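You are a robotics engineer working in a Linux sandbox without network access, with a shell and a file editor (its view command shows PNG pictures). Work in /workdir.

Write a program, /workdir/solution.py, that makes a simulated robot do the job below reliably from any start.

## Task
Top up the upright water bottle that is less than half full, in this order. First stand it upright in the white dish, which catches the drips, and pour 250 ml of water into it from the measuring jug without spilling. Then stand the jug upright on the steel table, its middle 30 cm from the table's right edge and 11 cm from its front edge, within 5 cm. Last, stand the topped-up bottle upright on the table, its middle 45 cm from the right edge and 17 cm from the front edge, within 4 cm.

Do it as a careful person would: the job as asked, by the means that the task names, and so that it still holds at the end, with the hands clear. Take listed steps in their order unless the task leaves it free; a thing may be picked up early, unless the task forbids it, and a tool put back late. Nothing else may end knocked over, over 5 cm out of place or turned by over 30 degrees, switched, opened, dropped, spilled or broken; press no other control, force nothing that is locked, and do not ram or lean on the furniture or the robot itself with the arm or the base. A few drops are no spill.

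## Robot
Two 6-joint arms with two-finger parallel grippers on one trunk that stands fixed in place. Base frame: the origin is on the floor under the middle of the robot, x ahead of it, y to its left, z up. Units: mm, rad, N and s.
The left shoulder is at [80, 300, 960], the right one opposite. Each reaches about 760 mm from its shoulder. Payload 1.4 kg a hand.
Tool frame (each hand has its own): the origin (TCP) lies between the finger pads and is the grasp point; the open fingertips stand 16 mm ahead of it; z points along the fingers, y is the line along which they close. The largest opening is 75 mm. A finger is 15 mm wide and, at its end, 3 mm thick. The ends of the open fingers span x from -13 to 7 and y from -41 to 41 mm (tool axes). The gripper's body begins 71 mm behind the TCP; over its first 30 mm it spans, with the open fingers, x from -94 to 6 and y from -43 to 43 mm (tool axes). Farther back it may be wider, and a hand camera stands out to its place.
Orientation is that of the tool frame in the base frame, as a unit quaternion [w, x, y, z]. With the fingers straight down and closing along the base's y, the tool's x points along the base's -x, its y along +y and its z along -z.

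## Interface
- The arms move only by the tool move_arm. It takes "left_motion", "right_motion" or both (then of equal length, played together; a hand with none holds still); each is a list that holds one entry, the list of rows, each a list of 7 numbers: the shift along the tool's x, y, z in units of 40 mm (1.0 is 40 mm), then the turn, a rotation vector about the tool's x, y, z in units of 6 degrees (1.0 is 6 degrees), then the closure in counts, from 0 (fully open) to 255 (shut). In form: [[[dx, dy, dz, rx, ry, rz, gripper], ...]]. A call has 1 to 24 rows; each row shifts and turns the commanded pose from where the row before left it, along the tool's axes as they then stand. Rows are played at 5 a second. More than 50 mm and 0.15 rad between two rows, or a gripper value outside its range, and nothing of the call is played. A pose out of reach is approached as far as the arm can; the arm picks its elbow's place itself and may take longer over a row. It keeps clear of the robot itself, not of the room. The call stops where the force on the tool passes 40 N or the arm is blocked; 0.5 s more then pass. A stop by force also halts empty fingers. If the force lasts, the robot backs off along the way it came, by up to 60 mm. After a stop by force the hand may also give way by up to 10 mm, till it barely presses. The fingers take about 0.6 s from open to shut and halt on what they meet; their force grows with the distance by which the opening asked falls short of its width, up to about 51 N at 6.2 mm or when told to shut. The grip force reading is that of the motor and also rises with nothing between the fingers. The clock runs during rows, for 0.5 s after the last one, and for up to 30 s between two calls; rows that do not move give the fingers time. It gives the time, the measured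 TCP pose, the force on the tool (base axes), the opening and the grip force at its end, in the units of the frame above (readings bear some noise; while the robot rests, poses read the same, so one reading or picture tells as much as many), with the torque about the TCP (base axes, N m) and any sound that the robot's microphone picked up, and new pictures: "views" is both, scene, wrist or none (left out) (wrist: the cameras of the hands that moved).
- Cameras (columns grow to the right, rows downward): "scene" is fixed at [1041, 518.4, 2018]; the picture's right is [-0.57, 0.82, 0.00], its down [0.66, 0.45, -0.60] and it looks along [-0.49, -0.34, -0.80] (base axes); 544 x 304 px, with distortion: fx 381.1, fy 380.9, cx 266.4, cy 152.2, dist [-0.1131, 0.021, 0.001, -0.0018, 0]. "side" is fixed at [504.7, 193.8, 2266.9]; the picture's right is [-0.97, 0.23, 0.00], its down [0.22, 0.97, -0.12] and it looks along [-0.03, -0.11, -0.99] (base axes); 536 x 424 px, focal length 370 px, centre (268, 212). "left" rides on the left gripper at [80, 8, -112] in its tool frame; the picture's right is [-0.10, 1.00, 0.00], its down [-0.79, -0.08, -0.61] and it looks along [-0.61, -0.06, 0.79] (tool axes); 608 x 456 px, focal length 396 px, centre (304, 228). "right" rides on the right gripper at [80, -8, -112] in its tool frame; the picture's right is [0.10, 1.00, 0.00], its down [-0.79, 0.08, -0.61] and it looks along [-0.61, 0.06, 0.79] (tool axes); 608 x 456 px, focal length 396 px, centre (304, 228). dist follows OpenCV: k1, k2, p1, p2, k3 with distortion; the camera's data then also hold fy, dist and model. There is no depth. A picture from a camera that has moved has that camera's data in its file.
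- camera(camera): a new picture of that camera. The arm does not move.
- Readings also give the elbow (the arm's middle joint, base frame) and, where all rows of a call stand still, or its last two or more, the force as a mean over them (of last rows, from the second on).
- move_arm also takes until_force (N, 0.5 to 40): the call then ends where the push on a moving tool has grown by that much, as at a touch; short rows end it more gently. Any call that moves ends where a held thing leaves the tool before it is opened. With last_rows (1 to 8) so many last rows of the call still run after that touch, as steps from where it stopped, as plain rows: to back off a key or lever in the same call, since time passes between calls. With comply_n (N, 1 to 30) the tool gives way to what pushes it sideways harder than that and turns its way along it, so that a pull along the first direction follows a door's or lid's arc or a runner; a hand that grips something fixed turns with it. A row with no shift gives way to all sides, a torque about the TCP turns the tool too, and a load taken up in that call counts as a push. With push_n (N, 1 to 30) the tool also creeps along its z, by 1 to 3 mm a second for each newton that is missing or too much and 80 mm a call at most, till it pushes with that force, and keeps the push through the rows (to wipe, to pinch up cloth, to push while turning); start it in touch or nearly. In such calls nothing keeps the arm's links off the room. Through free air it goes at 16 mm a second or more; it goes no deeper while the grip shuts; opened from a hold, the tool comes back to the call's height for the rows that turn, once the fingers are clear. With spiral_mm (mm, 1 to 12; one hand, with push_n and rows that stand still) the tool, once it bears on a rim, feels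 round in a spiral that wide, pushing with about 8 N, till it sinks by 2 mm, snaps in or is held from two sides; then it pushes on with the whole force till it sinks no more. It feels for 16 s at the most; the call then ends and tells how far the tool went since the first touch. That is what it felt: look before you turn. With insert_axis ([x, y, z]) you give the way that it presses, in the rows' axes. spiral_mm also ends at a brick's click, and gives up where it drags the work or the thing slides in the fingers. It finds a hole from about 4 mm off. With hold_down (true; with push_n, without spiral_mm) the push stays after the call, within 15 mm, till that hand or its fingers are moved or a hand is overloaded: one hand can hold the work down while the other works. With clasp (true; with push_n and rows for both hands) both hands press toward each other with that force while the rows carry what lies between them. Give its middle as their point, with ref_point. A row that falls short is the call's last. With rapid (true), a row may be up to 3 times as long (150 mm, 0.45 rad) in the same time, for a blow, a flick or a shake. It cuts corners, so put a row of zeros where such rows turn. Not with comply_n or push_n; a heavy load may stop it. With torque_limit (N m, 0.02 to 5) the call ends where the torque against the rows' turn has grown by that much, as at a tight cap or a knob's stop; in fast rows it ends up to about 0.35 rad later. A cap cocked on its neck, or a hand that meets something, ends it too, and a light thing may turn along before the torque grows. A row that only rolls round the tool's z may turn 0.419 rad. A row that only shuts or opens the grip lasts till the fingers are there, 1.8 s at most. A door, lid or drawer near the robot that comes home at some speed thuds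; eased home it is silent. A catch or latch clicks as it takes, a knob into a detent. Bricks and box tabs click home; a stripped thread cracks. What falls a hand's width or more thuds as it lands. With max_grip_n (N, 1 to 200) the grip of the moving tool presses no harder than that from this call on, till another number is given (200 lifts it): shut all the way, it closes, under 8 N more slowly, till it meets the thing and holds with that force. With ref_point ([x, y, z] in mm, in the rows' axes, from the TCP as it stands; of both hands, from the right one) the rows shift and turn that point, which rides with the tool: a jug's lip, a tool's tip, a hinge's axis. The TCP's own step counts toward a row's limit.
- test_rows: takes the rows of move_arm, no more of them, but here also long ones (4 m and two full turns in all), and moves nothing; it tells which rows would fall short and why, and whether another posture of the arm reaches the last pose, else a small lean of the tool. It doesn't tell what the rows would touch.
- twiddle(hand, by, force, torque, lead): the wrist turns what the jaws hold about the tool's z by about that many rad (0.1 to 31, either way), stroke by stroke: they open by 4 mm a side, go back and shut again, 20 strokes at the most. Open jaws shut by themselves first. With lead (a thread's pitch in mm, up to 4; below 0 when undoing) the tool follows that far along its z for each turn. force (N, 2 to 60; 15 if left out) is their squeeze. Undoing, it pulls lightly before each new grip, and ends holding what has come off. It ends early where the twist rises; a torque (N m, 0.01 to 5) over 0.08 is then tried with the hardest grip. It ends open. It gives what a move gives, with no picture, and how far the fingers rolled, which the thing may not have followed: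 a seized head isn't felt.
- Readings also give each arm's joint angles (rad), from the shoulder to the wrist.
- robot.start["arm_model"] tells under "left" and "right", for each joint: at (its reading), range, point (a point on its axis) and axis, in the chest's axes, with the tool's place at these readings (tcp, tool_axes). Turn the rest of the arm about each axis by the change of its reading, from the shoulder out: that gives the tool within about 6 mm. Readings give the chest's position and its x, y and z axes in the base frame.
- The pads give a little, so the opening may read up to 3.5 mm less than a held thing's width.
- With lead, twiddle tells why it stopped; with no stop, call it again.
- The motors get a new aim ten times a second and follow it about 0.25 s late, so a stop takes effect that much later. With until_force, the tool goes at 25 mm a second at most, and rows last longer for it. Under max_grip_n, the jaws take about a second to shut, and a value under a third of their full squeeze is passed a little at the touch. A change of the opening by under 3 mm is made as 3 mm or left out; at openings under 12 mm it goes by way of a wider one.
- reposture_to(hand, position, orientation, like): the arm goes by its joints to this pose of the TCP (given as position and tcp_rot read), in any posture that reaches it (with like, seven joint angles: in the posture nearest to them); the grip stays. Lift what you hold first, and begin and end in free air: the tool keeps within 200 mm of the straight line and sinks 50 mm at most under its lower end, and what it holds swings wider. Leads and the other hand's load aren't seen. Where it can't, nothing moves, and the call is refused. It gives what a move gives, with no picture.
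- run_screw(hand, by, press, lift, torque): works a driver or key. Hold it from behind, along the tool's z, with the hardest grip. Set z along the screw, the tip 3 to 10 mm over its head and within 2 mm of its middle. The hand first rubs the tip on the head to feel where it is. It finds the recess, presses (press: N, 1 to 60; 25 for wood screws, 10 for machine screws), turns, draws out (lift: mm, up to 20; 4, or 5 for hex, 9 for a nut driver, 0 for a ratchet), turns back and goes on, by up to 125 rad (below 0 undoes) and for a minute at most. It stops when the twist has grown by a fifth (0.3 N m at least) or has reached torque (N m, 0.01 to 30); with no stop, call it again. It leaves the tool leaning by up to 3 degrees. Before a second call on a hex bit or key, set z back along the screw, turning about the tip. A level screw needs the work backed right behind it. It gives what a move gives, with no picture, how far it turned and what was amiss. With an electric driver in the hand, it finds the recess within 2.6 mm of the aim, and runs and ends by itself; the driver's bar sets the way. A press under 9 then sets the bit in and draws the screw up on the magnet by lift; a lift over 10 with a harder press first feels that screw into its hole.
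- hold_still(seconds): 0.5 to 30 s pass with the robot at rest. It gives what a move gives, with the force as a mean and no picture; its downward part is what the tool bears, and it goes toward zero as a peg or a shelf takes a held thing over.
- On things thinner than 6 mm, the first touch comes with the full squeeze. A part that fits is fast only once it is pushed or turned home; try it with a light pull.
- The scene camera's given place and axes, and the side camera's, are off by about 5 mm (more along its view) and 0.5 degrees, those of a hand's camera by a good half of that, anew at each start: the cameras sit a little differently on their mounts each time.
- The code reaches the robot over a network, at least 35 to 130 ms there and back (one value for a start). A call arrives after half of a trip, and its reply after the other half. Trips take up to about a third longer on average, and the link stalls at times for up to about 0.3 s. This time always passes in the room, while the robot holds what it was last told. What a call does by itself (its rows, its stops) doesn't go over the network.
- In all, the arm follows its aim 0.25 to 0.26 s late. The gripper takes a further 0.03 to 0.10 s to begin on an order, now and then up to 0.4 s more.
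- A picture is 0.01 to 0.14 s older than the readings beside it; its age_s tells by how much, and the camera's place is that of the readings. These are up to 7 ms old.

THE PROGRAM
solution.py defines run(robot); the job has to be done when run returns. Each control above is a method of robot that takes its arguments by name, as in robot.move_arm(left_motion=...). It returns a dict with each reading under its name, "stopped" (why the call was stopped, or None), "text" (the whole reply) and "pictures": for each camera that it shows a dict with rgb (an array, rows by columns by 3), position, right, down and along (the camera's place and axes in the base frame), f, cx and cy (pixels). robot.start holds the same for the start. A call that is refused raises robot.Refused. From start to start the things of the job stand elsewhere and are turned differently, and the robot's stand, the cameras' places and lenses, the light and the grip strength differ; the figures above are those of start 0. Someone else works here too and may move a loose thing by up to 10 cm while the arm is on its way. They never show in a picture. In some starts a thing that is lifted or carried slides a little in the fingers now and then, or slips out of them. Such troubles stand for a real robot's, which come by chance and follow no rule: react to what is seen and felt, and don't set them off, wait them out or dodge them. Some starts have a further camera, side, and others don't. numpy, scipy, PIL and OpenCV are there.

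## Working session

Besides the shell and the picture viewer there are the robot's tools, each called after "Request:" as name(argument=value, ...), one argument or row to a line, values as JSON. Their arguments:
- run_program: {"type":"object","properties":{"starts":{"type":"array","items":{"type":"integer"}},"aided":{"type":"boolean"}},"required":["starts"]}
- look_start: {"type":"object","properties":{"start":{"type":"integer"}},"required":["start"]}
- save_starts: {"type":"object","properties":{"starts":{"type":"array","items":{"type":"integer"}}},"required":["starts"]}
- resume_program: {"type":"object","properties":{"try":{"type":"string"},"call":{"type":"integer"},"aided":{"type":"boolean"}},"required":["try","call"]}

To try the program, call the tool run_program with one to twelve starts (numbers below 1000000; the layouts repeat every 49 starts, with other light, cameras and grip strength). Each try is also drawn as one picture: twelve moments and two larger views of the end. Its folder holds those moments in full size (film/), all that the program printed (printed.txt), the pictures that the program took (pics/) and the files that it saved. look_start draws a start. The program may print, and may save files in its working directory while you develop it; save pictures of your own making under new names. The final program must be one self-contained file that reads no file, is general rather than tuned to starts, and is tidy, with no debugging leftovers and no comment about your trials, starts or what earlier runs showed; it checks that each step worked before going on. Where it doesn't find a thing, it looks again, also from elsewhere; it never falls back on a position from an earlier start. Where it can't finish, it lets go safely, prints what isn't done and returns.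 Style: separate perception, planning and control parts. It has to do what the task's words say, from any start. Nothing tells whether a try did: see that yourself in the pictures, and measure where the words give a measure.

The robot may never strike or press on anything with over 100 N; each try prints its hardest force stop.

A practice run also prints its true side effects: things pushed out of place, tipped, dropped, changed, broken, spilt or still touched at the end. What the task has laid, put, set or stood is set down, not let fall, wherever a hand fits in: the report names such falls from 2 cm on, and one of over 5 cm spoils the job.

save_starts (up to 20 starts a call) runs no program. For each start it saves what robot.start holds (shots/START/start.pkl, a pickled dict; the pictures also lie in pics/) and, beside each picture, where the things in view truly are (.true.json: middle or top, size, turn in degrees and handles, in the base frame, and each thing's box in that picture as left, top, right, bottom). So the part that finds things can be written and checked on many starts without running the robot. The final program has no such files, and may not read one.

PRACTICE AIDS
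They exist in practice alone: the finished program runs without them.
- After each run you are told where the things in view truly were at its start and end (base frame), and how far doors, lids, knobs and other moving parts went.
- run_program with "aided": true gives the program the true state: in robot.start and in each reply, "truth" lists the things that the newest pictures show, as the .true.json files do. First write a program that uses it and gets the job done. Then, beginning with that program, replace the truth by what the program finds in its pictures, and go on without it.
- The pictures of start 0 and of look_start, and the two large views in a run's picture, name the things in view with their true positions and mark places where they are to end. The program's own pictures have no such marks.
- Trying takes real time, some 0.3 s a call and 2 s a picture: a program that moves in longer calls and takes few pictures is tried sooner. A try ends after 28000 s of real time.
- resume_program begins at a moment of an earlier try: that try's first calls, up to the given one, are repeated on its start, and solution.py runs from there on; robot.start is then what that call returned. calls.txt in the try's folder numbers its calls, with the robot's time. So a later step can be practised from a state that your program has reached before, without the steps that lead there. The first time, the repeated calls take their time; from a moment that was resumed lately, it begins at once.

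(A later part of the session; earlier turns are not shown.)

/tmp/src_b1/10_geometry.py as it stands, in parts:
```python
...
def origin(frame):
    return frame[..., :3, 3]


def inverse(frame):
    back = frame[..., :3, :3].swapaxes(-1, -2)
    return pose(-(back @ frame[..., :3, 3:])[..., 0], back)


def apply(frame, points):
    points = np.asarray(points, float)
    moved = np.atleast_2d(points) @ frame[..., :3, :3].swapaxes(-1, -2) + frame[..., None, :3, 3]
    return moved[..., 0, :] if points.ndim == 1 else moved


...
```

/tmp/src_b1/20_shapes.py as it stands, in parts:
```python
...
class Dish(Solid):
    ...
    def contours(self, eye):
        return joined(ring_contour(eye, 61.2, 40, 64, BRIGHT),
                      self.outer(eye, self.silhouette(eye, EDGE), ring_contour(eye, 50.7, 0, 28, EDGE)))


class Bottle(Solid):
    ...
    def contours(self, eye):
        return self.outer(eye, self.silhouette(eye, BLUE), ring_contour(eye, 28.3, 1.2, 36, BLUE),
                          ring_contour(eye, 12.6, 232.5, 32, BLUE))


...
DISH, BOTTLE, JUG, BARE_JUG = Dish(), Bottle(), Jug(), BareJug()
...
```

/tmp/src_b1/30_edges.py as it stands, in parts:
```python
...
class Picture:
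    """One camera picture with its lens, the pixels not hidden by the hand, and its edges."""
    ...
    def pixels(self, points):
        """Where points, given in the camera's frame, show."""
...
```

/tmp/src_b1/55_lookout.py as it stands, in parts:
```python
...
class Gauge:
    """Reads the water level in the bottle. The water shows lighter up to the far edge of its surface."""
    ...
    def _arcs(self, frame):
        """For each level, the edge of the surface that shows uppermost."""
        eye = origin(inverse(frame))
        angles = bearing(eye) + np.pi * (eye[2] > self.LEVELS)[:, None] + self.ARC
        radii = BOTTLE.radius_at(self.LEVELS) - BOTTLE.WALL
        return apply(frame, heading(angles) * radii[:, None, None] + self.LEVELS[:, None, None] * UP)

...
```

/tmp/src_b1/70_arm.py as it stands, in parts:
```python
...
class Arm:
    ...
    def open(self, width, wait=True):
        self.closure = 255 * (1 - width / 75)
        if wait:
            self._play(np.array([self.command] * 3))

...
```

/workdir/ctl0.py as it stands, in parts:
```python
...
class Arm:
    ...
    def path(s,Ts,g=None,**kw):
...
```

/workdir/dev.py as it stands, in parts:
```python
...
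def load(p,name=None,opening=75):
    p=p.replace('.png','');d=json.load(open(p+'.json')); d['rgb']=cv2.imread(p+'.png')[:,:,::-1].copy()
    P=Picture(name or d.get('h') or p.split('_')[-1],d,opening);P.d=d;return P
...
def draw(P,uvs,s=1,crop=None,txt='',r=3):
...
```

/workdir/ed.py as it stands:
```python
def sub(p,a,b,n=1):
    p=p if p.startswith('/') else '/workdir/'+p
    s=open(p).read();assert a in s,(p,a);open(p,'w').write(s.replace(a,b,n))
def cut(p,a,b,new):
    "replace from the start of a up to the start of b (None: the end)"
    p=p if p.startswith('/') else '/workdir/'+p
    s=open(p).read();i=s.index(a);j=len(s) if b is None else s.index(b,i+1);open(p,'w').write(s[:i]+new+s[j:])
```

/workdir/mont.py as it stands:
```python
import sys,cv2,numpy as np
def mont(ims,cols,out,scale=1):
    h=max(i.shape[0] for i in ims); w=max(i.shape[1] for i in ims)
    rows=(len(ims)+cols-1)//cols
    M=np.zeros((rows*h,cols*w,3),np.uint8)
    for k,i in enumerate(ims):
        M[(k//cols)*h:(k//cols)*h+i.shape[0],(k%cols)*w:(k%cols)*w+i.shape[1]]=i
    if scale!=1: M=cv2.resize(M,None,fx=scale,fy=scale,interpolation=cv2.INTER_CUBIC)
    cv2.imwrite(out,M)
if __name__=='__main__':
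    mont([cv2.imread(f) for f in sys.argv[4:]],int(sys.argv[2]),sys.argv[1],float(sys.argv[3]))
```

```bash
cd /workdir && grep -v "   fit " runs/017_start1/log.txt | sed 's/ dq\[[^]]*\]//' | cut -c1-215 | sed -n '25,135p'
```

```text
 22   38.4   147s   l 5 take<take_bottle<stand_bottle_in_dish<g miss[ 0. -1.  2.] w23.9 g21.6 F[-1. -1.  1.] W0.0 lead5 
 23   42.6   153s   l 3 lift<take_bottle<stand_bottle_in_dish<g miss[ 1. -0.  4.] w23.9 g21.4 F[-6.  1. -4.] W2.2 lead22 
 24   43.8   177s   l 5 move<lift<take_bottle<stand_bottle_in_dish miss[-1. -0. -1.] w23.9 g21.3 F[-13.   2. -11.] W2.2 lead21 
 25   45.4   179s   pic r look<check<lift<take_bottle dish[596.  57. 890.] err[ 1. -3. -0.] bottle*[651. 177. 950.] err[ 3. -3.  2.] tilt1/1 jug[ 733. -179.  890.] err[-1. -0. -0.] dyaw0 lv72.0
 26   45.4   192s   l 9 move<lead<carry<hover miss[  5.  -1. -11.] w23.9 g21.6 F[-3.  1. -5.] W2.2 lead21 
 27   48.6   198s   l 2 settle<carry<hover<lower_into_dish miss[ 1. -1. -4.] w23.9 g21.8 F[ 4. -2. -1.] W2.2 lead29 
 28   49.5   200s   pic r look<check<hover<lower_into_dish dish[596.  57. 890.] err[ 1. -3. -0.] bottle*[595.  57. 952.] err[-1. -5.  2.] tilt0/1 jug[ 733. -179.  890.] err[-1. -1. -0.] dyaw0 lv73.0
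 29   49.5   208s   l 4 move<lead<lower_into_dish<stand_bottle_in_dish miss[-1. -1. -4.] w23.9 g21.3 F[ 8. -4.  1.] W2.2 lead29 
 29   51.6   208s DRAW_DISH
 30   51.6   222s   l 11 move<lead<draw_dish<g miss[-2.  5. 10.] w23.9 g21.7 F[ 1.  1. -2.] W2.2 lead34 
 31   54.6   225s   pic r look<check<draw_dish<g dish[592.  -5. 890.] err[ 2. -4.  0.] bottle*[588. -29. 913.] err[-0. -5.  0.] tilt1/1 jug[ 732. -180.  890.] err[-2. -2. -0.] dyaw0 lv73.0
 32   54.6   233s   l 3 move<lead<put<set_down miss[-1. -4.  8.] w23.9 g22.1 F[10. -8.  4.] W2.2 lead34 
 33   56.4   238s   l 3 move<lead<put<set_down miss[-0. -4. 17.] w23.9 g21.6 F[ 4. -5.  2.] W2.2 lead34 
 34   57.6   242s   l 3 let_go<put<set_down<leave_in_dish miss[-0. -4. 15.] w23.9 g21.7 F[ 2. -1.  4.] W0.0 lead0 
 35   58.8   247s   l 2 let_go<put<set_down<leave_in_dish miss[-2. -2.  8.] w74.7 g0.7 F[-2.  1. -0.] W0.0 lead0 
 36   60.2   256s   l 6 move<let_go<put<set_down miss[ 3. -1. -3.] w74.7 g0.0 F[ 4. -2.  3.] W0.0 lead0 
 37   61.9   259s   pic r look<set_down<leave_in_dish<stand_bottle_in_dish dish[591.  -6. 890.] err[ -1. -13.   0.] bottle[602. -10. 894.] err[10. -0.  0.] jug[ 732. -182.  890.] err[-2. -3. -0.] dyaw0 lv73.0
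 37   61.9   259s STAND_BOTTLE_IN_DISH
 38   61.9   291s   l 16 travel<go<watch<take miss[ 2. -2. -6.] w74.7 g0.0 F[-4.  1. -5.] W0.0 lead0 
 39   67.6   308s   r 15 travel<go<take<take_bottle miss[ 2. -1. -9.] w75.0 g0.1 F[ 1. -1. -0.] W0.0 lead0 
 40   71.2   310s   pic l look<_make_sure<take<take_bottle dish[591.  -6. 890.] err[ -1. -13.   0.] bottle[600. -11. 894.] err[ 8. -1.  0.] jug[ 732. -181.  889.] err[-2. -3. -1.] dyaw0 lv73.0
 41   71.2   314s   pic r glance<_make_sure<take<take_bottle dish[591.  -6. 890.] err[ -1. -13.   0.] bottle[600. -12. 894.] err[ 8. -1.  0.] jug[ 732. -181.  889.] err[-2. -3. -1.] dyaw0 lv73.0
 42   71.2   324s   r 6 move<take<take_bottle<stand_bottle_in_dish miss[-4. -0. 10.] w75.0 g0.0 F[-8. -6. -6.] W0.0 lead7 
 43   73.9   326s   pic l look<_make_sure<take<take_bottle dish[591.  -6. 890.] err[ -1. -13.   0.] bottle[600. -12. 894.] err[ 8. -2.  0.] jug[ 732. -181.  889.] err[-2. -3. -1.] dyaw0 lv73.0
 44   73.9   330s   pic r glance<_make_sure<take<take_bottle dish[591.  -6. 890.] err[ -1. -13.   0.] bottle[600. -12. 894.] err[ 8. -2.  0.] jug[ 732. -181.  889.] err[-2. -3. -1.] dyaw0 lv73.0
 45   73.9   336s   r 2 move<take<take_bottle<stand_bottle_in_dish miss[-0. -1.  4.] w75.0 g0.0 F[-5. -3. -3.] W0.0 lead2 
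 46   75.3   341s   r 1 settle<take<take_bottle<stand_bottle_in_dish miss[ 1. -0.  2.] w75.0 g0.0 F[-4. -2. -1.] W0.0 lead4 
 47   76.1   361s   r 5 take<take_bottle<stand_bottle_in_dish<g miss[ 1. -0. -0.] w23.9 g21.9 F[-4. -2. -1.] W0.0 lead4 
 48   80.3   366s   r 3 lift<take_bottle<stand_bottle_in_dish<g miss[ 1. -0. -0.] w23.9 g22.2 F[-6. -4. -6.] W2.2 lead24 
 49   81.5   370s   r 2 move<lift<take_bottle<stand_bottle_in_dish miss[ 1. -0.  2.] w23.9 g21.8 F[-7. -4. -6.] W2.2 lead24 
 50   82.5   372s   pic l look<check<lift<take_bottle dish[591.  -6. 890.] err[ -1. -13.   0.] bottle*[597.  -9. 903.] err[ 8. -2. -2.] tilt1/0 jug[ 732. -181.  889.] err[-2. -3. -1.] dyaw0 lv73.0
 50   82.5   372s DRAW_DISH
 51   82.5   378s   r 3 move<lead<put<set_down miss[ 4. -0. -1.] w23.9 g21.7 F[5. 2. 2.] W2.2 lead24 
 52   84.2   382s   r 3 let_go<put<set_down<leave_in_dish miss[ 2. -1. -2.] w23.9 g21.7 F[4. 1. 2.] W0.0 lead0 
 53   85.3   393s   r 2 let_go<put<set_down<leave_in_dish miss[ 2. -1. -3.] w75.0 g0.1 F[4. 2. 2.] W0.0 lead0 
 54   86.7   403s   r 6 move<let_go<put<set_down miss[ 2.  1. -5.] w75.0 g0.1 F[4. 2. 3.] W0.0 lead0 
 55   88.5   406s   pic l look<set_down<leave_in_dish<stand_bottle_in_dish dish?[598.   7. 890.] err[6. 0. 0.] bottle[594.  -8. 894.] err[ 7. -2. -0.] jug[ 732. -181.  889.] err[-2. -2. -1.] dyaw0 lv72.0
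 55   88.5   406s FIND_THINGS
 56   88.5   424s   l 6 travel<go<view<seek miss[-1. -2.  7.] w74.7 g0.0 F[-6.  2. -2.] W0.0 lead0 
 57   91.6   429s   pic l look<seek<find_things<g dish[597.   6. 890.] err[ 5. -1.  0.] bottle[592.  -9. 894.] err[ 5. -2.  0.] jug?[ 744. -187.  890.] err[10. -9. -0.] dyaw-122 lv72.0
 58   91.6   455s   r 13 travel<go<view<seek miss[-0.  2.  1.] w75.0 g0.2 F[-1.  2. -1.] W0.0 lead0 
 59   96.3   457s   pic r look<seek<find_things<g dish[597.   6. 890.] err[ 5. -1. -0.] bottle[592.  -8. 894.] err[ 5. -2.  0.] jug[ 741. -183.  890.] err[ 7. -5.  0.] dyaw0 lv72.0
 59   96.3   457s TURN_JUG
 60   96.3   480s   l 9 travel<go<watch<take miss[-3. -2.  3.] w74.7 g0.0 F[-9.  1. -3.] W0.0 lead0 
 61  100.2   503s   r 16 travel<go<take<turn_jug miss[-3. -2.  4.] w41.9 g0.1 F[-9. -2. -3.] W0.0 lead0 
 62  104.0   505s   pic l look<_make_sure<take<turn_jug dish[597.   6. 890.] err[ 5. -1. -0.] bottle[592.  -8. 894.] err[ 5. -2.  0.] jug[ 741. -183.  890.] err[ 6. -5.  0.] dyaw0 lv72.0
 63  104.0   512s   pic r glance<_make_sure<take<turn_jug dish[597.   6. 890.] err[ 5. -1. -0.] bottle[592.  -8. 894.] err[ 5. -2.  0.] jug[ 741. -183.  890.] err[ 6. -5.  0.] dyaw0 lv72.0
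 64  104.0   522s   r 5 move<take<turn_jug<g miss[ 2. -0. -7.] w41.9 g0.0 F[6. 1. 1.] W0.0 lead4 
 65  106.4   524s   pic l look<_make_sure<take<turn_jug dish[597.   6. 890.] err[ 5. -1. -0.] bottle[592.  -8. 894.] err[ 5. -2.  0.] jug[ 740. -183.  890.] err[ 6. -5.  0.] dyaw1 lv72.0
 66  106.4   529s   pic r glance<_make_sure<take<turn_jug dish[596.   7. 890.] err[ 4. -0. -0.] bottle[591.  -7. 894.] err[ 4. -1.  0.] jug[ 740. -182.  890.] err[ 6. -4.  0.] dyaw0 lv72.0
 67  106.4   536s   r 2 move<take<turn_jug<g miss[ 3. -0. -6.] w41.9 g0.0 F[9. 1. 0.] W0.0 lead2 
 68  108.1   541s   r 1 settle<take<turn_jug<g miss[ 1.  0. -4.] w41.9 g0.0 F[10.  1.  2.] W0.0 lead6 
 69  108.8   547s   r 1 settle<take<turn_jug<g miss[ 0.  0. -1.] w41.9 g0.0 F[5. 0. 0.] W0.0 lead9 
 70  109.6   557s   r 5 take<turn_jug<g<run miss[0. 2. 0.] w7.8 g55.2 F[8. 1. 1.] W0.0 lead9 
 71  111.4   569s   r 4 turn_jug<g<run<run miss[-0.  3.  1.] w7.8 g54.9 F[ 1.  1. -5.] W3.0 lead49 
 72  112.9   583s   r 5 move<lead<turn_jug<g miss[-6. -2.  0.] w7.4 g54.8 F[ 2. -0. -3.] W3.0 lead47 
 73  114.5   595s   r 4 let_go<turn_jug<g<run miss[-6. -3. -5.] w7.4 g54.9 F[-12.  -4.  -3.] W0.0 lead0 
 74  115.9   603s   r 2 let_go<turn_jug<g<run miss[-4. -3. -1.] w42.5 g0.0 F[-8. -3. -2.] W0.0 lead0 
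 75  117.1   616s   r 5 move<let_go<turn_jug<g miss[-1. -2.  4.] w42.5 g0.0 F[-14.  -5.  -5.] W0.0 lead0 
 76  118.7   618s   pic l look<turn_jug<g<run dish[596.   7. 890.] err[ 4. -0. -0.] bottle[591.  -7. 894.] err[ 4. -1.  0.] jug[ 734. -188.  890.] err[ 7. -4.  0.] dyaw2 lv72.0
 76  118.7   618s TAKE_JUG
 77  118.7   645s   r 13 travel<go<take<take_jug miss[-0.  2. 12.] w42.5 g0.1 F[1. 0. 4.] W0.0 lead0 
 78  123.0   648s   pic l look<_make_sure<take<take_jug dish[596.   7. 890.] err[ 4. -0. -0.] bottle[591.  -7. 894.] err[ 4. -1.  0.] jug[ 734. -188.  890.] err[ 7. -3.  0.] dyaw2 lv72.0
 79  123.0   652s   pic r glance<_make_sure<take<take_jug dish[596.   7. 890.] err[ 4. -0. -0.] bottle[591.  -7. 894.] err[ 4. -1.  0.] jug[ 734. -188.  890.] err[ 7. -3.  0.] dyaw2 lv72.0
 80  123.0   666s   r 7 move<take<take_jug<g miss[-1. -8. -4.] w42.5 g0.1 F[-11.  -0.  -1.] W0.0 lead10 
 81  125.6   670s   pic l look<_make_sure<take<take_jug dish[596.   6. 890.] err[ 4. -1. -0.] bottle[591.  -8. 894.] err[ 4. -2.  0.] jug[ 734. -188.  890.] err[ 4. -2.  0.] dyaw-3 lv72.0
 82  125.6   674s   pic r glance<_make_sure<take<take_jug dish[596.   6. 890.] err[ 4. -1. -0.] bottle[591.  -8. 894.] err[ 4. -2.  0.] jug[ 734. -188.  890.] err[ 4. -2.  0.] dyaw-2 lv72.0
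 83  125.6   684s   r 3 move<take<take_jug<g miss[ 1. -4. -4.] w42.5 g0.0 F[-18.   0.  -2.] W0.0 lead7 
 84  127.3   688s   r 1 settle<take<take_jug<g miss[-0. -1. -4.] w42.2 g0.0 F[ 2. -2. -1.] W0.0 lead7 
 85  128.1   694s   r 1 settle<take<take_jug<g miss[-0.  0. -3.] w42.5 g0.1 F[-12.   0.  -2.] W0.0 lead8 
 86  128.9   700s   r 1 settle<take<take_jug<g miss[ 1.  0. -3.] w42.2 g0.2 F[ 7. -1.  2.] W0.0 lead8 
 87  129.7   714s   r 5 take<take_jug<g<run miss[ 2.  0. -3.] w9.9 g55.0 F[7. 0. 1.] W0.0 lead8 
 88  131.8   721s   r rep lift<take_jug<g<run miss[ 2.  0. -2.] w9.9 g55.3 F[11. -2. -2.] W6.7 lead77 
 89  132.6   729s   r rep lift<take_jug<g<run miss[ 2.  1. -2.] w9.9 g54.5 F[-11.  -0.  -4.] W6.7 lead77 
 90  133.4   738s   r rep lift<take_jug<g<run miss[ 1.  1. -1.] w9.9 g55.4 F[-0. -1. -6.] W6.7 lead77 
 91  134.2   745s   r rep lift<take_jug<g<run miss[ 1.  1. -1.] w9.9 g55.2 F[-1.  0. -7.] W6.7 lead77 
 92  135.0   753s   r rep move<lift<take_jug<g miss[  0.   3. -20.] w9.9 g55.6 F[-10.   1. -10.] W6.7 lead77 
 93  135.8   763s   r rep move<lift<take_jug<g miss[-1.  4.  0.] w9.9 g54.6 F[ 2.  0. -7.] W6.7 lead77 
 94  136.7   765s   pic l look<check<lift<take_jug dish[596.   6. 890.] err[ 4. -1. -0.] bottle[591.  -8. 894.] err[ 4. -2.  0.] jug*[ 733. -185.  925.] err[ 4. -4.  0.] dyaw-4 tilt0/0 lv72.0
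 94  136.7   765s POUR
 95  136.7   784s   l rep travel<go<watch<_watch miss[ 81. -34.  14.] w74.7 g0.0 F[7. 0. 3.] W0.0 lead0 
 96  138.8   793s   l rep travel<go<watch<_watch miss[3. 0. 6.] w74.7 g0.0 F[ 6. -1.  4.] W0.0 lead0 
 97  139.8   795s   pic l look<check<_check_bottle<_approach dish[596.   6. 890.] err[ 4. -1. -0.] bottle[591.  -8. 894.] err[ 4. -2.  0.] jug*[ 733. -185.  925.] err[ 4. -4. -0.] dyaw-4 tilt0/0 lv72.0
 98  139.8   810s   r rep move<lead<carry<_approach miss[ 107.  -53. -166.] w9.9 g55.2 F[13. -2. -7.] W6.7 lead81 
 99  141.6   816s   r rep move<lead<carry<_approach miss[  94.  -47. -133.] w9.9 g54.9 F[16. -0. -4.] W6.7 lead81 
100  142.5   825s   r rep move<lead<carry<_approach miss[  82.  -40. -124.] w9.9 g54.7 F[-1. -1. -9.] W6.7 lead81 
101  143.3   832s   r rep move<lead<carry<_approach miss[ 70. -33. -98.] w9.9 g54.9 F[20.  0. -2.] W6.7 lead81 
102  144.2   839s   r rep move<lead<carry<_approach miss[ 57. -25. -84.] w9.9 g55.7 F[ 1.  0. -9.] W6.7 lead81 
103  145.0   847s   r rep move<lead<carry<_approach miss[ 45. -18. -61.] w9.9 g55.0 F[14.  0. -4.] W6.7 lead81 
104  145.8   855s   r rep move<lead<carry<_approach miss[ 32.  -9. -46.] w9.9 g54.7 F[12.  0. -3.] W6.7 lead81 
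105  146.6   861s   r rep move<lead<carry<_approach miss[ 19.  -1. -28.] w9.9 g55.1 F[ 8.  0. -5.] W6.7 lead81 
106  147.5   872s   r rep move<lead<carry<_approach miss[  6.   8. -11.] w9.9 g55.2 F[10.  2. -2.] W6.7 lead81 
107  148.3   881s   r rep settle<carry<_approach<run miss[ 2.  4. -7.] w9.9 g55.2 F[ 6.  1. -5.] W6.7 lead89 
108  149.1   889s   r rep settle<carry<_approach<run miss[-0.  1. -4.] w9.9 g55.0 F[ 9.  1. -4.] W6.7 lead94 
109  149.9   892s   pic l look<check<_check_bottle<_approach dish[596.   6. 890.] err[ 4. -1. -0.] bottle[592.  -8. 894.] err[ 4. -2.  0.] jug*[ 641. -166. 1044.] err[ 6. -8. -8.] dyaw-1 tilt28/28 lv73.0
110  149.9   910s   l rep travel<go<watch<_watch miss[108.  57.  11.] w74.7 g0.1 F[ 1. -0.  4.] W0.0 lead0 
111  151.9   922s   l rep travel<go<watch<_watch miss[73. 18.  9.] w74.7 g0.0 F[ 2. -1.  3.] W0.0 lead0 
112  152.9   932s   l rep travel<go<watch<_watch miss[1. 1. 5.] w74.7 g0.0 F[ 2. -1.  2.] W0.0 lead0 
113  153.8   936s   pic l look<check<_check_bottle<_approach dish[596.   6. 890.] err[ 4. -1. -0.] bottle[591.  -8. 894.] err[ 4. -2.  0.] jug*[ 640. -164. 1045.] err[ 4. -7. -8.] dyaw-2 tilt28/28 lv73.0
114  153.8   957s   r rep move<lead<_aim<_approach miss[  7. -15.  -2.] w9.9 g55.0 F[-2. -2. -9.] W6.7 lead97 
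115  155.6   972s   r rep move<lead<_aim<_approach miss[-1. -1. -1.] w9.9 g55.1 F[ 8.  3. -3.] W6.7 lead97 
116  156.4   977s   pic l _approach<run<pour<g dish[596.   6. 890.] err[ 4. -1. -0.] bottle[591.  -8. 894.] err[ 4. -2.  0.] jug*[ 627. -137. 1046.] err[ 4. -4. -9.] dyaw-2 tilt27/28 lv73.0
116  156.4   977s _STREAM
117  156.4   982s    POUR tilt 27.4/27.4 dry 37 water 590 poured 0 lip [-5.   3.2 16.7]
117  156.4   982s   pic l _look<look<_stream<g dish[596.   6. 890.] err[ 4. -1. -0.] bottle[591.  -9. 894.] err[ 4. -2. -0.] jug*[ 625. -138. 1047.] err[ 2. -4. -8.] dyaw-1 tilt27/28 lv73.0
118  156.4   996s   r rep move<lead<_aim<_stream miss[-1. -3. -6.] w9.9 g55.0 F[13.  4. -0.] W6.7 lead98 
119  157.5  1006s   r rep move<lead<_aim<_stream miss[-1. -2. -4.] w9.9 g54.9 F[ -1.  -1. -10.] W6.7 lead98 
120  158.2  1010s    POUR tilt 31.4/30.7 dry 37 water 590 poured 0 lip [-5.1  1.6 12.9]
120  158.2  1010s   pic l _look<look<_stream<g dish[596.   6. 890.] err[ 4. -1. -0.] bottle[591.  -9. 894.] err[ 4. -2. -0.] jug*[ 629. -142. 1051.] err[ 2. -5. -8.] dyaw-1 tilt31/31 lv73.0
121  158.2  1021s   r rep move<lead<_aim<_stream miss[-1. -2. -9.] w9.9 g55.3 F[ -5.  -3. -12.] W6.7 lead100 
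122  159.2  1042s   r rep move<lead<_aim<_stream miss[-1. -2.  2.] w9.9 g55.5 F[ -2.  -2. -11.] W6.7 lead100 
```

View /workdir/runs/017_start1/film.png

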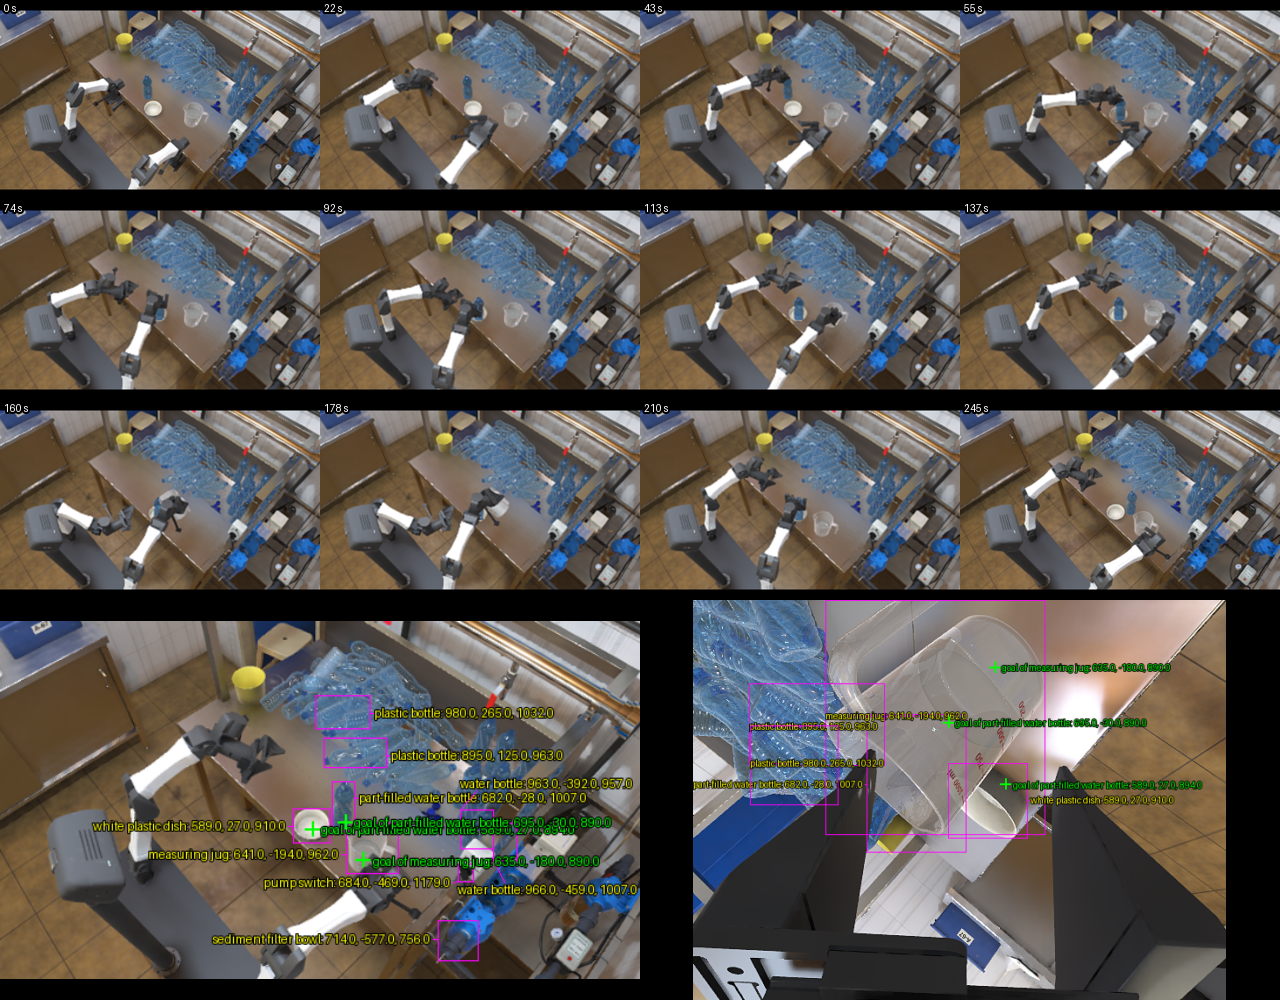

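```bash
cd /workdir && cat > rec.py <<'E'
from dev import *
def record(d):
    f=open(f'{d}/rec.pkl','rb');R=dict(start=pickle.load(f),calls={},est={},dir=d)
    while True:
        try:e=pickle.load(f)
        except EOFError:break
        if e[0]=='call':R['calls'][e[1]]=e[2:]
        if e[0]=='est':R['est'][e[1]]=dict(e[3],hand=e[2])
    return R
def opening(R,n,h):
    for k in range(n,0,-1):
        r=R['calls'][k][2]
        if h+'_gripper_width' in r:return r[h+'_gripper_width']
    return 75
def pic(R,n,scale=1.):
    h=R['calls'][n][1]['camera'];d=dict(R['calls'][n][2]['pictures'][h]);d['rgb']=cv2.imread(f"{R['dir']}/pics/{n:03d}_{h}.png")[:,:,::-1].copy()
    return Picture(h,d,opening(R,n,h),scale)
def truth(R,n):
    return {t['name']:t for t in R['calls'][n][2].get('truth') or []}
def overlay(R,n,s=1,crop=None,marks=True,r=3):
    P=pic(R,n);E=R['est'][n];C=inverse(E['cam']);uvs=[]
    for name,sh in (('bottle',BOTTLE),('dish',DISH),('jug',BARE_JUG if E['bare'] else JUG)):
        if name in E['poses'] and marks:
            F=C@E['poses'][name];p=apply(F,sh.contours(origin(inverse(F)))[0]);uvs.append(P.pixels(p[p[:,2]>30])[::2])
        else:uvs.append([])
    if 'bottle' in E['poses'] and E['level'] and marks:uvs.append(P.pixels(Gauge()._arcs(C@E['poses']['bottle'])[int(E['level']-12)][[0,1,2,-3,-2,-1]]))
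    return draw(P,uvs,s,crop,f"{R['dir'][-7:]} {n} {E['hand'][0]} {E['where'].split('<')[1] if '<' in E['where'] else ''} lv{E['level']}",r)
if __name__=='__main__':
    a=sys.argv[1:];d=glob.glob(f'runs/{a[0]}')[0];R=record(d);ns=[]
    for x in a[2:]:
        if '-' in x:
            lo,hi,*st=map(int,x.split('-'));ns+=[n for n in R['est'] if lo<=n<=hi][::st[0] if st else 1]
        elif x.isdigit():ns.append(int(x))
    cols=int(a[1]);mont([overlay(R,n,marks='raw' not in a) for n in ns],cols,'v/a.png',min(1,1824/608/cols))
E
python3 rec.py 017_start1 3 28 31 37 40 50 55; grep -v "   fit " runs/017_start28/log.txt | sed 's/ dq\[[^]]*\]//' | cut -c1-215 | awk '/STAND_BOTTLE_ON_TABLE/{p=1} p' | head -50
```

```text
183  187.4  1958s STAND_BOTTLE_ON_TABLE
184  187.4  1973s   l 8 travel<go<watch<take miss[0. 0. 4.] w74.9 g0.0 F[-9.  2. -8.] W0.0 lead0 
185  190.8  1987s   r 12 travel<go<take<take_bottle miss[ 3.  1. -9.] w74.6 g0.0 F[ 1.  1. -3.] W0.0 lead0 
186  194.2  1989s   pic l look<_make_sure<take<take_bottle dish[610. -83. 890.] err[-13.  -3.  -0.] bottle[608. -83. 894.] err[-13.  -4.   0.] jug[ 622. -270.  890.] err[-11.  -3.  -0.] dyaw-1 lv173.0
187  194.2  1993s   pic r glance<_make_sure<take<take_bottle dish[610. -83. 890.] err[-13.  -3.  -0.] bottle[608. -83. 894.] err[-13.  -4.   0.] jug[ 622. -270.  890.] err[-11.  -3.  -0.] dyaw-1 lv173.0
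188  194.2  2000s   r 6 move<take<take_bottle<stand_bottle_on_table miss[-3. -0. 10.] w74.6 g0.1 F[-9. -4. -3.] W0.0 lead7 
189  196.7  2002s   pic l look<_make_sure<take<take_bottle dish[610. -83. 890.] err[-13.  -3.  -0.] bottle[608. -83. 894.] err[-13.  -4.   0.] jug[ 622. -270.  890.] err[-11.  -3.  -0.] dyaw-1 lv173.0
190  196.7  2004s   pic r glance<_make_sure<take<take_bottle dish[610. -83. 890.] err[-13.  -3.  -0.] bottle[608. -83. 894.] err[-13.  -4.   0.] jug[ 622. -270.  890.] err[-11.  -3.  -0.] dyaw-1 lv173.0
191  196.7  2010s   r 2 move<take<take_bottle<stand_bottle_on_table miss[-1.  1.  3.] w74.6 g0.1 F[-3. -1. -2.] W0.0 lead0 
192  198.3  2013s   r 1 settle<take<take_bottle<stand_bottle_on_table miss[-0. -1.  3.] w74.6 g0.1 F[-4. -1.  1.] W0.0 lead3 
193  199.1  2017s   r 1 settle<take<take_bottle<stand_bottle_on_table miss[-1.  0.  1.] w74.6 g0.1 F[-4. -1. -0.] W0.0 lead5 
194  200.0  2034s   r 5 take<take_bottle<stand_bottle_on_table<g miss[-0. -0.  1.] w24.4 g22.1 F[-2. -1. -0.] W0.0 lead5 
195  204.0  2042s   r 5 lift<take_bottle<stand_bottle_on_table<g miss[-0. -1.  4.] w24.4 g21.9 F[-3. -0. -5.] W4.6 lead56 
196  205.6  2046s   r 2 move<lift<take_bottle<stand_bottle_on_table miss[-1. -0. -5.] w24.2 g21.9 F[-7. -3. -8.] W4.6 lead56 
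197  206.6  2048s   pic l look<check<lift<take_bottle dish[610. -83. 890.] err[-13.  -3.  -0.] bottle*[603. -82. 895.] err[-13.  -4.  -0.] tilt1/1 jug[ 622. -270.  890.] err[-11.  -3.  -0.] dyaw-1 lv173.0
197  206.6  2048s DRAW_DISH
198  206.6  2071s   r 9 move<lead<draw_dish<g miss[-1. -2. -2.] w24.2 g21.2 F[-4. -3. -4.] W4.6 lead64 
199  209.4  2073s   pic l look<check<draw_dish<g dish[629. -47. 890.] err[-13.  -5.  -0.] bottle*[641. -28. 901.] err[-13.  -3.  -1.] tilt2/2 jug[ 623. -269.  890.] err[-10.  -3.  -0.] dyaw-1 lv173.0
200  209.4  2079s   r rep move<lead<draw_dish<g miss[-2.  3. -2.] w24.2 g21.4 F[-3. -0. -7.] W4.6 lead66 
201  211.1  2082s   pic l look<check<draw_dish<g dish[635. -45. 890.] err[-11.  -3.  -0.] bottle*[649. -30. 902.] err[-12.  -4.  -0.] tilt1/1 jug[ 623. -269.  890.] err[-10.  -3.  -0.] dyaw-1 lv173.0
202  211.1  2093s   r rep move<lead<stand_bottle_on_table<g miss[ 10.   8. -55.] w23.9 g24.3 F[ 2.  2. -4.] W4.6 lead64 
203  213.8  2097s   r rep move<lead<stand_bottle_on_table<g miss[  6.   6. -54.] w23.9 g24.9 F[ 2.  2. -7.] W4.6 lead64 
204  214.6  2101s   r rep move<lead<stand_bottle_on_table<g miss[  4.   5. -34.] w23.9 g24.6 F[-1. -0. -8.] W4.6 lead64 
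205  215.5  2106s   r rep move<lead<stand_bottle_on_table<g miss[ 1.  4. -5.] w23.9 g24.2 F[ 1.  1. -6.] W4.6 lead64 
206  216.4  2110s   r rep move<lead<carry<hover miss[-43.  77.   2.] w23.9 g23.9 F[-10.  -4. -12.] W4.6 lead65 
207  217.3  2114s   r rep move<lead<carry<hover miss[-33.  58.   2.] w23.9 g23.8 F[-2. -1. -4.] W4.6 lead65 
208  218.2  2117s   r rep move<lead<carry<hover miss[-22.  40.   1.] w23.9 g24.3 F[-13.  -3. -12.] W4.6 lead65 
209  219.0  2121s   r rep move<lead<carry<hover miss[-11.  21.   4.] w23.9 g24.3 F[-7. -2. -8.] W4.6 lead65 
210  219.8  2124s   r rep move<lead<carry<hover miss[0. 0. 2.] w23.9 g24.1 F[-3.  0. -6.] W4.6 lead65 
211  220.7  2127s   pic l look<check<hover<stand_bottle_on_table dish[635. -45. 890.] err[-67.  44.  -0.] bottle*[ 698. -138.  954.] err[-12.  -3.   1.] tilt2/2 jug[ 623. -269.  890.] err[-10.  -3.  -0.] dyaw-1 lv17
212  220.7  2135s   r 2 move<lead<carry<hover miss[0. 2. 2.] w23.9 g24.1 F[-10.  -3.  -8.] W4.6 lead63 
213  223.2  2137s   pic l look<check<hover<stand_bottle_on_table dish[635. -45. 890.] err[-67.  44.  -0.] bottle*[ 691. -139.  954.] err[-12.  -3.   1.] tilt1/1 jug[ 623. -269.  890.] err[-10.  -3.  -0.] dyaw-1 lv17
214  223.2  2144s   r 4 move<lead<stand_bottle_on_table<g miss[ 4.  1. 32.] w23.9 g24.2 F[10.  3.  3.] W4.6 lead64 
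215  225.5  2147s   r 1 move<lead<put<set_down miss[ 4. -0. 31.] w23.9 g24.0 F[ 7.  1. -0.] W4.6 lead64 
216  226.4  2152s   r 3 move<lead<put<set_down miss[ 4. -2. 40.] w23.9 g24.2 F[7. 2. 2.] W4.6 lead64 
217  227.6  2171s   r 5 let_go<put<set_down<stand_bottle_on_table miss[ 3. -5.  9.] w23.9 g24.1 F[5. 1. 4.] W0.0 lead0 
218  229.2  2176s   r 2 let_go<put<set_down<stand_bottle_on_table miss[ 2. -5.  5.] w74.9 g0.1 F[ 0. -0.  1.] W0.0 lead0 
219  230.7  2186s   r 6 move<let_go<put<set_down miss[ 4. -2. -6.] w74.9 g0.0 F[3. 1. 2.] W0.0 lead0 
220  232.5  2189s   pic l look<set_down<stand_bottle_on_table<g dish[635. -45. 890.] err[-29.  60. -47.] bottle?[ 702. -142.  890.] err[52. 27. -7.] jug[ 623. -269.  890.] err[-10.  -3.  -0.] dyaw-1 lv173.0
220  232.5  2189s FIND_THINGS
221  232.5  2226s   r 15 travel<go<view<seek miss[-0. -1.  3.] w74.9 g0.0 F[3. 0. 2.] W0.0 lead0 
222  237.6  2230s   pic r look<seek<find_things<g dish[635. -45. 890.] err[-29.  60. -47.] bottle?[ 702. -142.  890.] err[52. 27. -7.] jug[ 623. -269.  890.] err[-10.  -3.  -0.] dyaw-1 lv173.0
223  237.6  2253s   l 4 travel<go<view<seek miss[-2.  2.  2.] w74.9 g0.1 F[-11.   5.  -7.] W0.0 lead0 
224  241.0  2257s   pic l look<seek<find_things<g dish[635. -44. 890.] err[-29.  61. -47.] bottle?[ 702. -142.  890.] err[52. 27. -7.] jug[ 623. -269.  890.] err[-10.  -3.  -0.] dyaw-0 lv173.0
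225  241.0  2283s   r 5 travel<go<view<seek miss[ 1. -3. -6.] w74.9 g0.1 F[-5.  0. -6.] W0.0 lead0 
226  244.8  2288s   pic r look<seek<find_things<g dish[635. -44. 890.] err[-30.  61. -47.] bottle?[ 702. -142.  890.] err[48. 30. -7.] jug[ 623. -269.  890.] err[-9. -2. -0.] dyaw-1 lv173.0
227  244.8  2319s   l 6 travel<go<view<seek miss[-2.  2.  4.] w74.9 g0.0 F[ 1. -2.  2.] W0.0 lead0 
228  249.2  2325s   pic l look<seek<find_things<g dish[635. -44. 890.] err[-30.  61. -47.] jug[ 623. -269.  890.] err[-9. -2. -0.] dyaw-1 lv173.0
228  249.2  2325s RAISED Setback('the bottle is not to be seen') seek<find_things<g
228  249.2  2325s FREE_HANDS[ WARN:0@0.316] global loadsave.cpp:275 findDecoder imread_('runs/017_start1/pics/028_right.png'): can't open/read file: check file path/integrity
Traceback (most recent call last):
  File "/workdir/rec.py", line 34, in <module>
    cols=int(a[1]);mont([overlay(R,n,marks='raw' not in a) for n in ns],cols,'v/a.png',min(1,1824/608/cols))
                         ~~~~~~~^^^^^^^^^^^^^^^^^^^^^^^^^^
  File "/workdir/rec.py", line 21, in overlay
    P=pic(R,n);E=R['est'][n];C=inverse(E['cam']);uvs=[]
  File "/workdir/rec.py", line 16, in pic
    h=R['calls'][n][1]['camera'];d=dict(R['calls'][n][2]['pictures'][h]);d['rgb']=cv2.imread(f"{R['dir']}/pics/{n:03d}_{h}.png")[:,:,::-1].copy()
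                                                                                  ~~~~~~~~~~~~~~~~~~~~~~~~~~~~~~~~~~~~~~~~~~~~~~^^^^^^^^^^
TypeError: 'NoneType' object is not subscriptable
```

```bash
cd /workdir && ls runs/017_start1/pics | tr '\n' ' ' | cut -c1-1500; echo; ls runs/017_start1/pics | wc -l; grep -c "  pic " runs/017_start1/log.txt; for s in 5 6 14 21 23 28 35; do echo $s $(ls runs/017_start$s/pics/*.png | wc -l) $(grep -c "  pic " runs/017_start$s/log.txt); done; du -sh runs/017*; df -h . | tail -1
```

```text
000_left.json 000_left.png 000_right.json 000_right.png 000_scene.json 000_scene.png 000_side.json 000_side.png 005_right.json 005_right.png 007_right.json 007_right.png 010_right.json 010_right.png 013_left.json 013_left.png 015_left.json 015_left.png 019_right.json 019_right.png 020_left.json 020_left.png 023_right.json 023_right.png 024_left.json 024_left.png 031_right.json 031_right.png 035_right.json 035_right.png 039_right.json 039_right.png 046_right.json 046_right.png 050_left.json 050_left.png 051_right.json 051_right.png 054_left.json 054_left.png 055_right.json 055_right.png 062_left.json 062_left.png 068_left.json 068_left.png 071_left.json 071_left.png 073_right.json 073_right.png 077_left.json 077_left.png 078_right.json 078_right.png 081_left.json 081_left.png 082_right.json 082_right.png 093_left.json 093_left.png 096_left.json 096_left.png 097_right.json 097_right.png 099_left.json 099_left.png 100_right.json 100_right.png 114_left.json 114_left.png 117_left.json 117_left.png 130_left.json 130_left.png 135_left.json 135_left.png 138_left.json 138_left.png 139_left.json 139_left.png 142_left.json 142_left.png 146_left.json 146_left.png 148_left.json 148_left.png 150_left.json 150_left.png 152_left.json 152_left.png 154_left.json 154_left.png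 156_left.json 156_left.png 158_left.json 158_left.png 160_left.json 160_left.png 162_left.json 162_left.png 165_left.json 165_left.png 167_left.json 167_left.png 169_left.json 169_left.png 171_left.json 171_left.png 173_le

156
74
5 181 177
6 249 245
14 237 233
21 162 158
23 238 234
28 131 127
35 174 170
42M	runs/017_start1
113M	runs/017_start14
75M	runs/017_start21
99M	runs/017_start23
66M	runs/017_start28
77M	runs/017_start35
87M	runs/017_start5
104M	runs/017_start6
/dev/vda        252G  2.7G   79G   4% /
```

```bash
cd /workdir && python3 - <<'E'
from ed import *
sub('rec.py','''cv2.imread(f"{R['dir']}/pics/{n:03d}_{h}.png")''','''cv2.imread(R['files'][n])''')
sub('rec.py','''    return R
''','''    fs=[f for f in sorted(glob.glob(f'{d}/pics/*.png'),key=lambda f:int(os.path.basename(f).split('_')[0])) if not os.path.basename(f).startswith('000')]
    R['files']=dict(zip([n for n,c in R['calls'].items() if c[0]=='camera'],fs))
    return R
''')
E
python3 rec.py 017_start28 3 197 199 201 211 213 220 && grep -E "^(197|199|201|211|213) " runs/017_start28/log.txt | cut -c1-100; cat runs/017_start28/calls.txt | sed -n 1,12p
```

```text
197  206.6  2048s      fit bottle 0.42 sh0.61 su1.2
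197  206.6  2048s   pic l look<check<lift<take_bottle dish[610. -83. 890.] err[-13.  -3.  -0.] bottl
197  206.6  2048s DRAW_DISH
199  209.4  2073s      fit dish 0.53 sh0.68 su1.3
199  209.4  2073s      fit bottle 0.30 sh0.66 su1.0
199  209.4  2073s   pic l look<check<draw_dish<g dish[629. -47. 890.] err[-13.  -5.  -0.] bottle*[64
201  211.1  2082s      fit dish 0.43 sh0.76 su0.5
201  211.1  2082s      fit bottle 0.31 sh0.70 su1.9
201  211.1  2082s   pic l look<check<draw_dish<g dish[635. -45. 890.] err[-11.  -3.  -0.] bottle*[64
211  220.7  2127s      fit bottle 0.32 sh0.84 su1.5
211  220.7  2127s   pic l look<check<hover<stand_bottle_on_table dish[635. -45. 890.] err[-67.  44. 
213  223.2  2137s      fit bottle 0.33 sh0.84 su0.6
213  223.2  2137s   pic l look<check<hover<stand_bottle_on_table dish[635. -45. 890.] err[-67.  44. 
1 1.9 s move_arm
2 3.8 s move_arm
3 8.4 s move_arm
4 8.5 s camera
5 11.6 s move_arm
6 11.7 s camera
7 15.8 s move_arm
8 15.9 s camera
9 21.3 s move_arm
10 21.4 s camera
11 24.5 s move_arm
12 24.6 s camera
```

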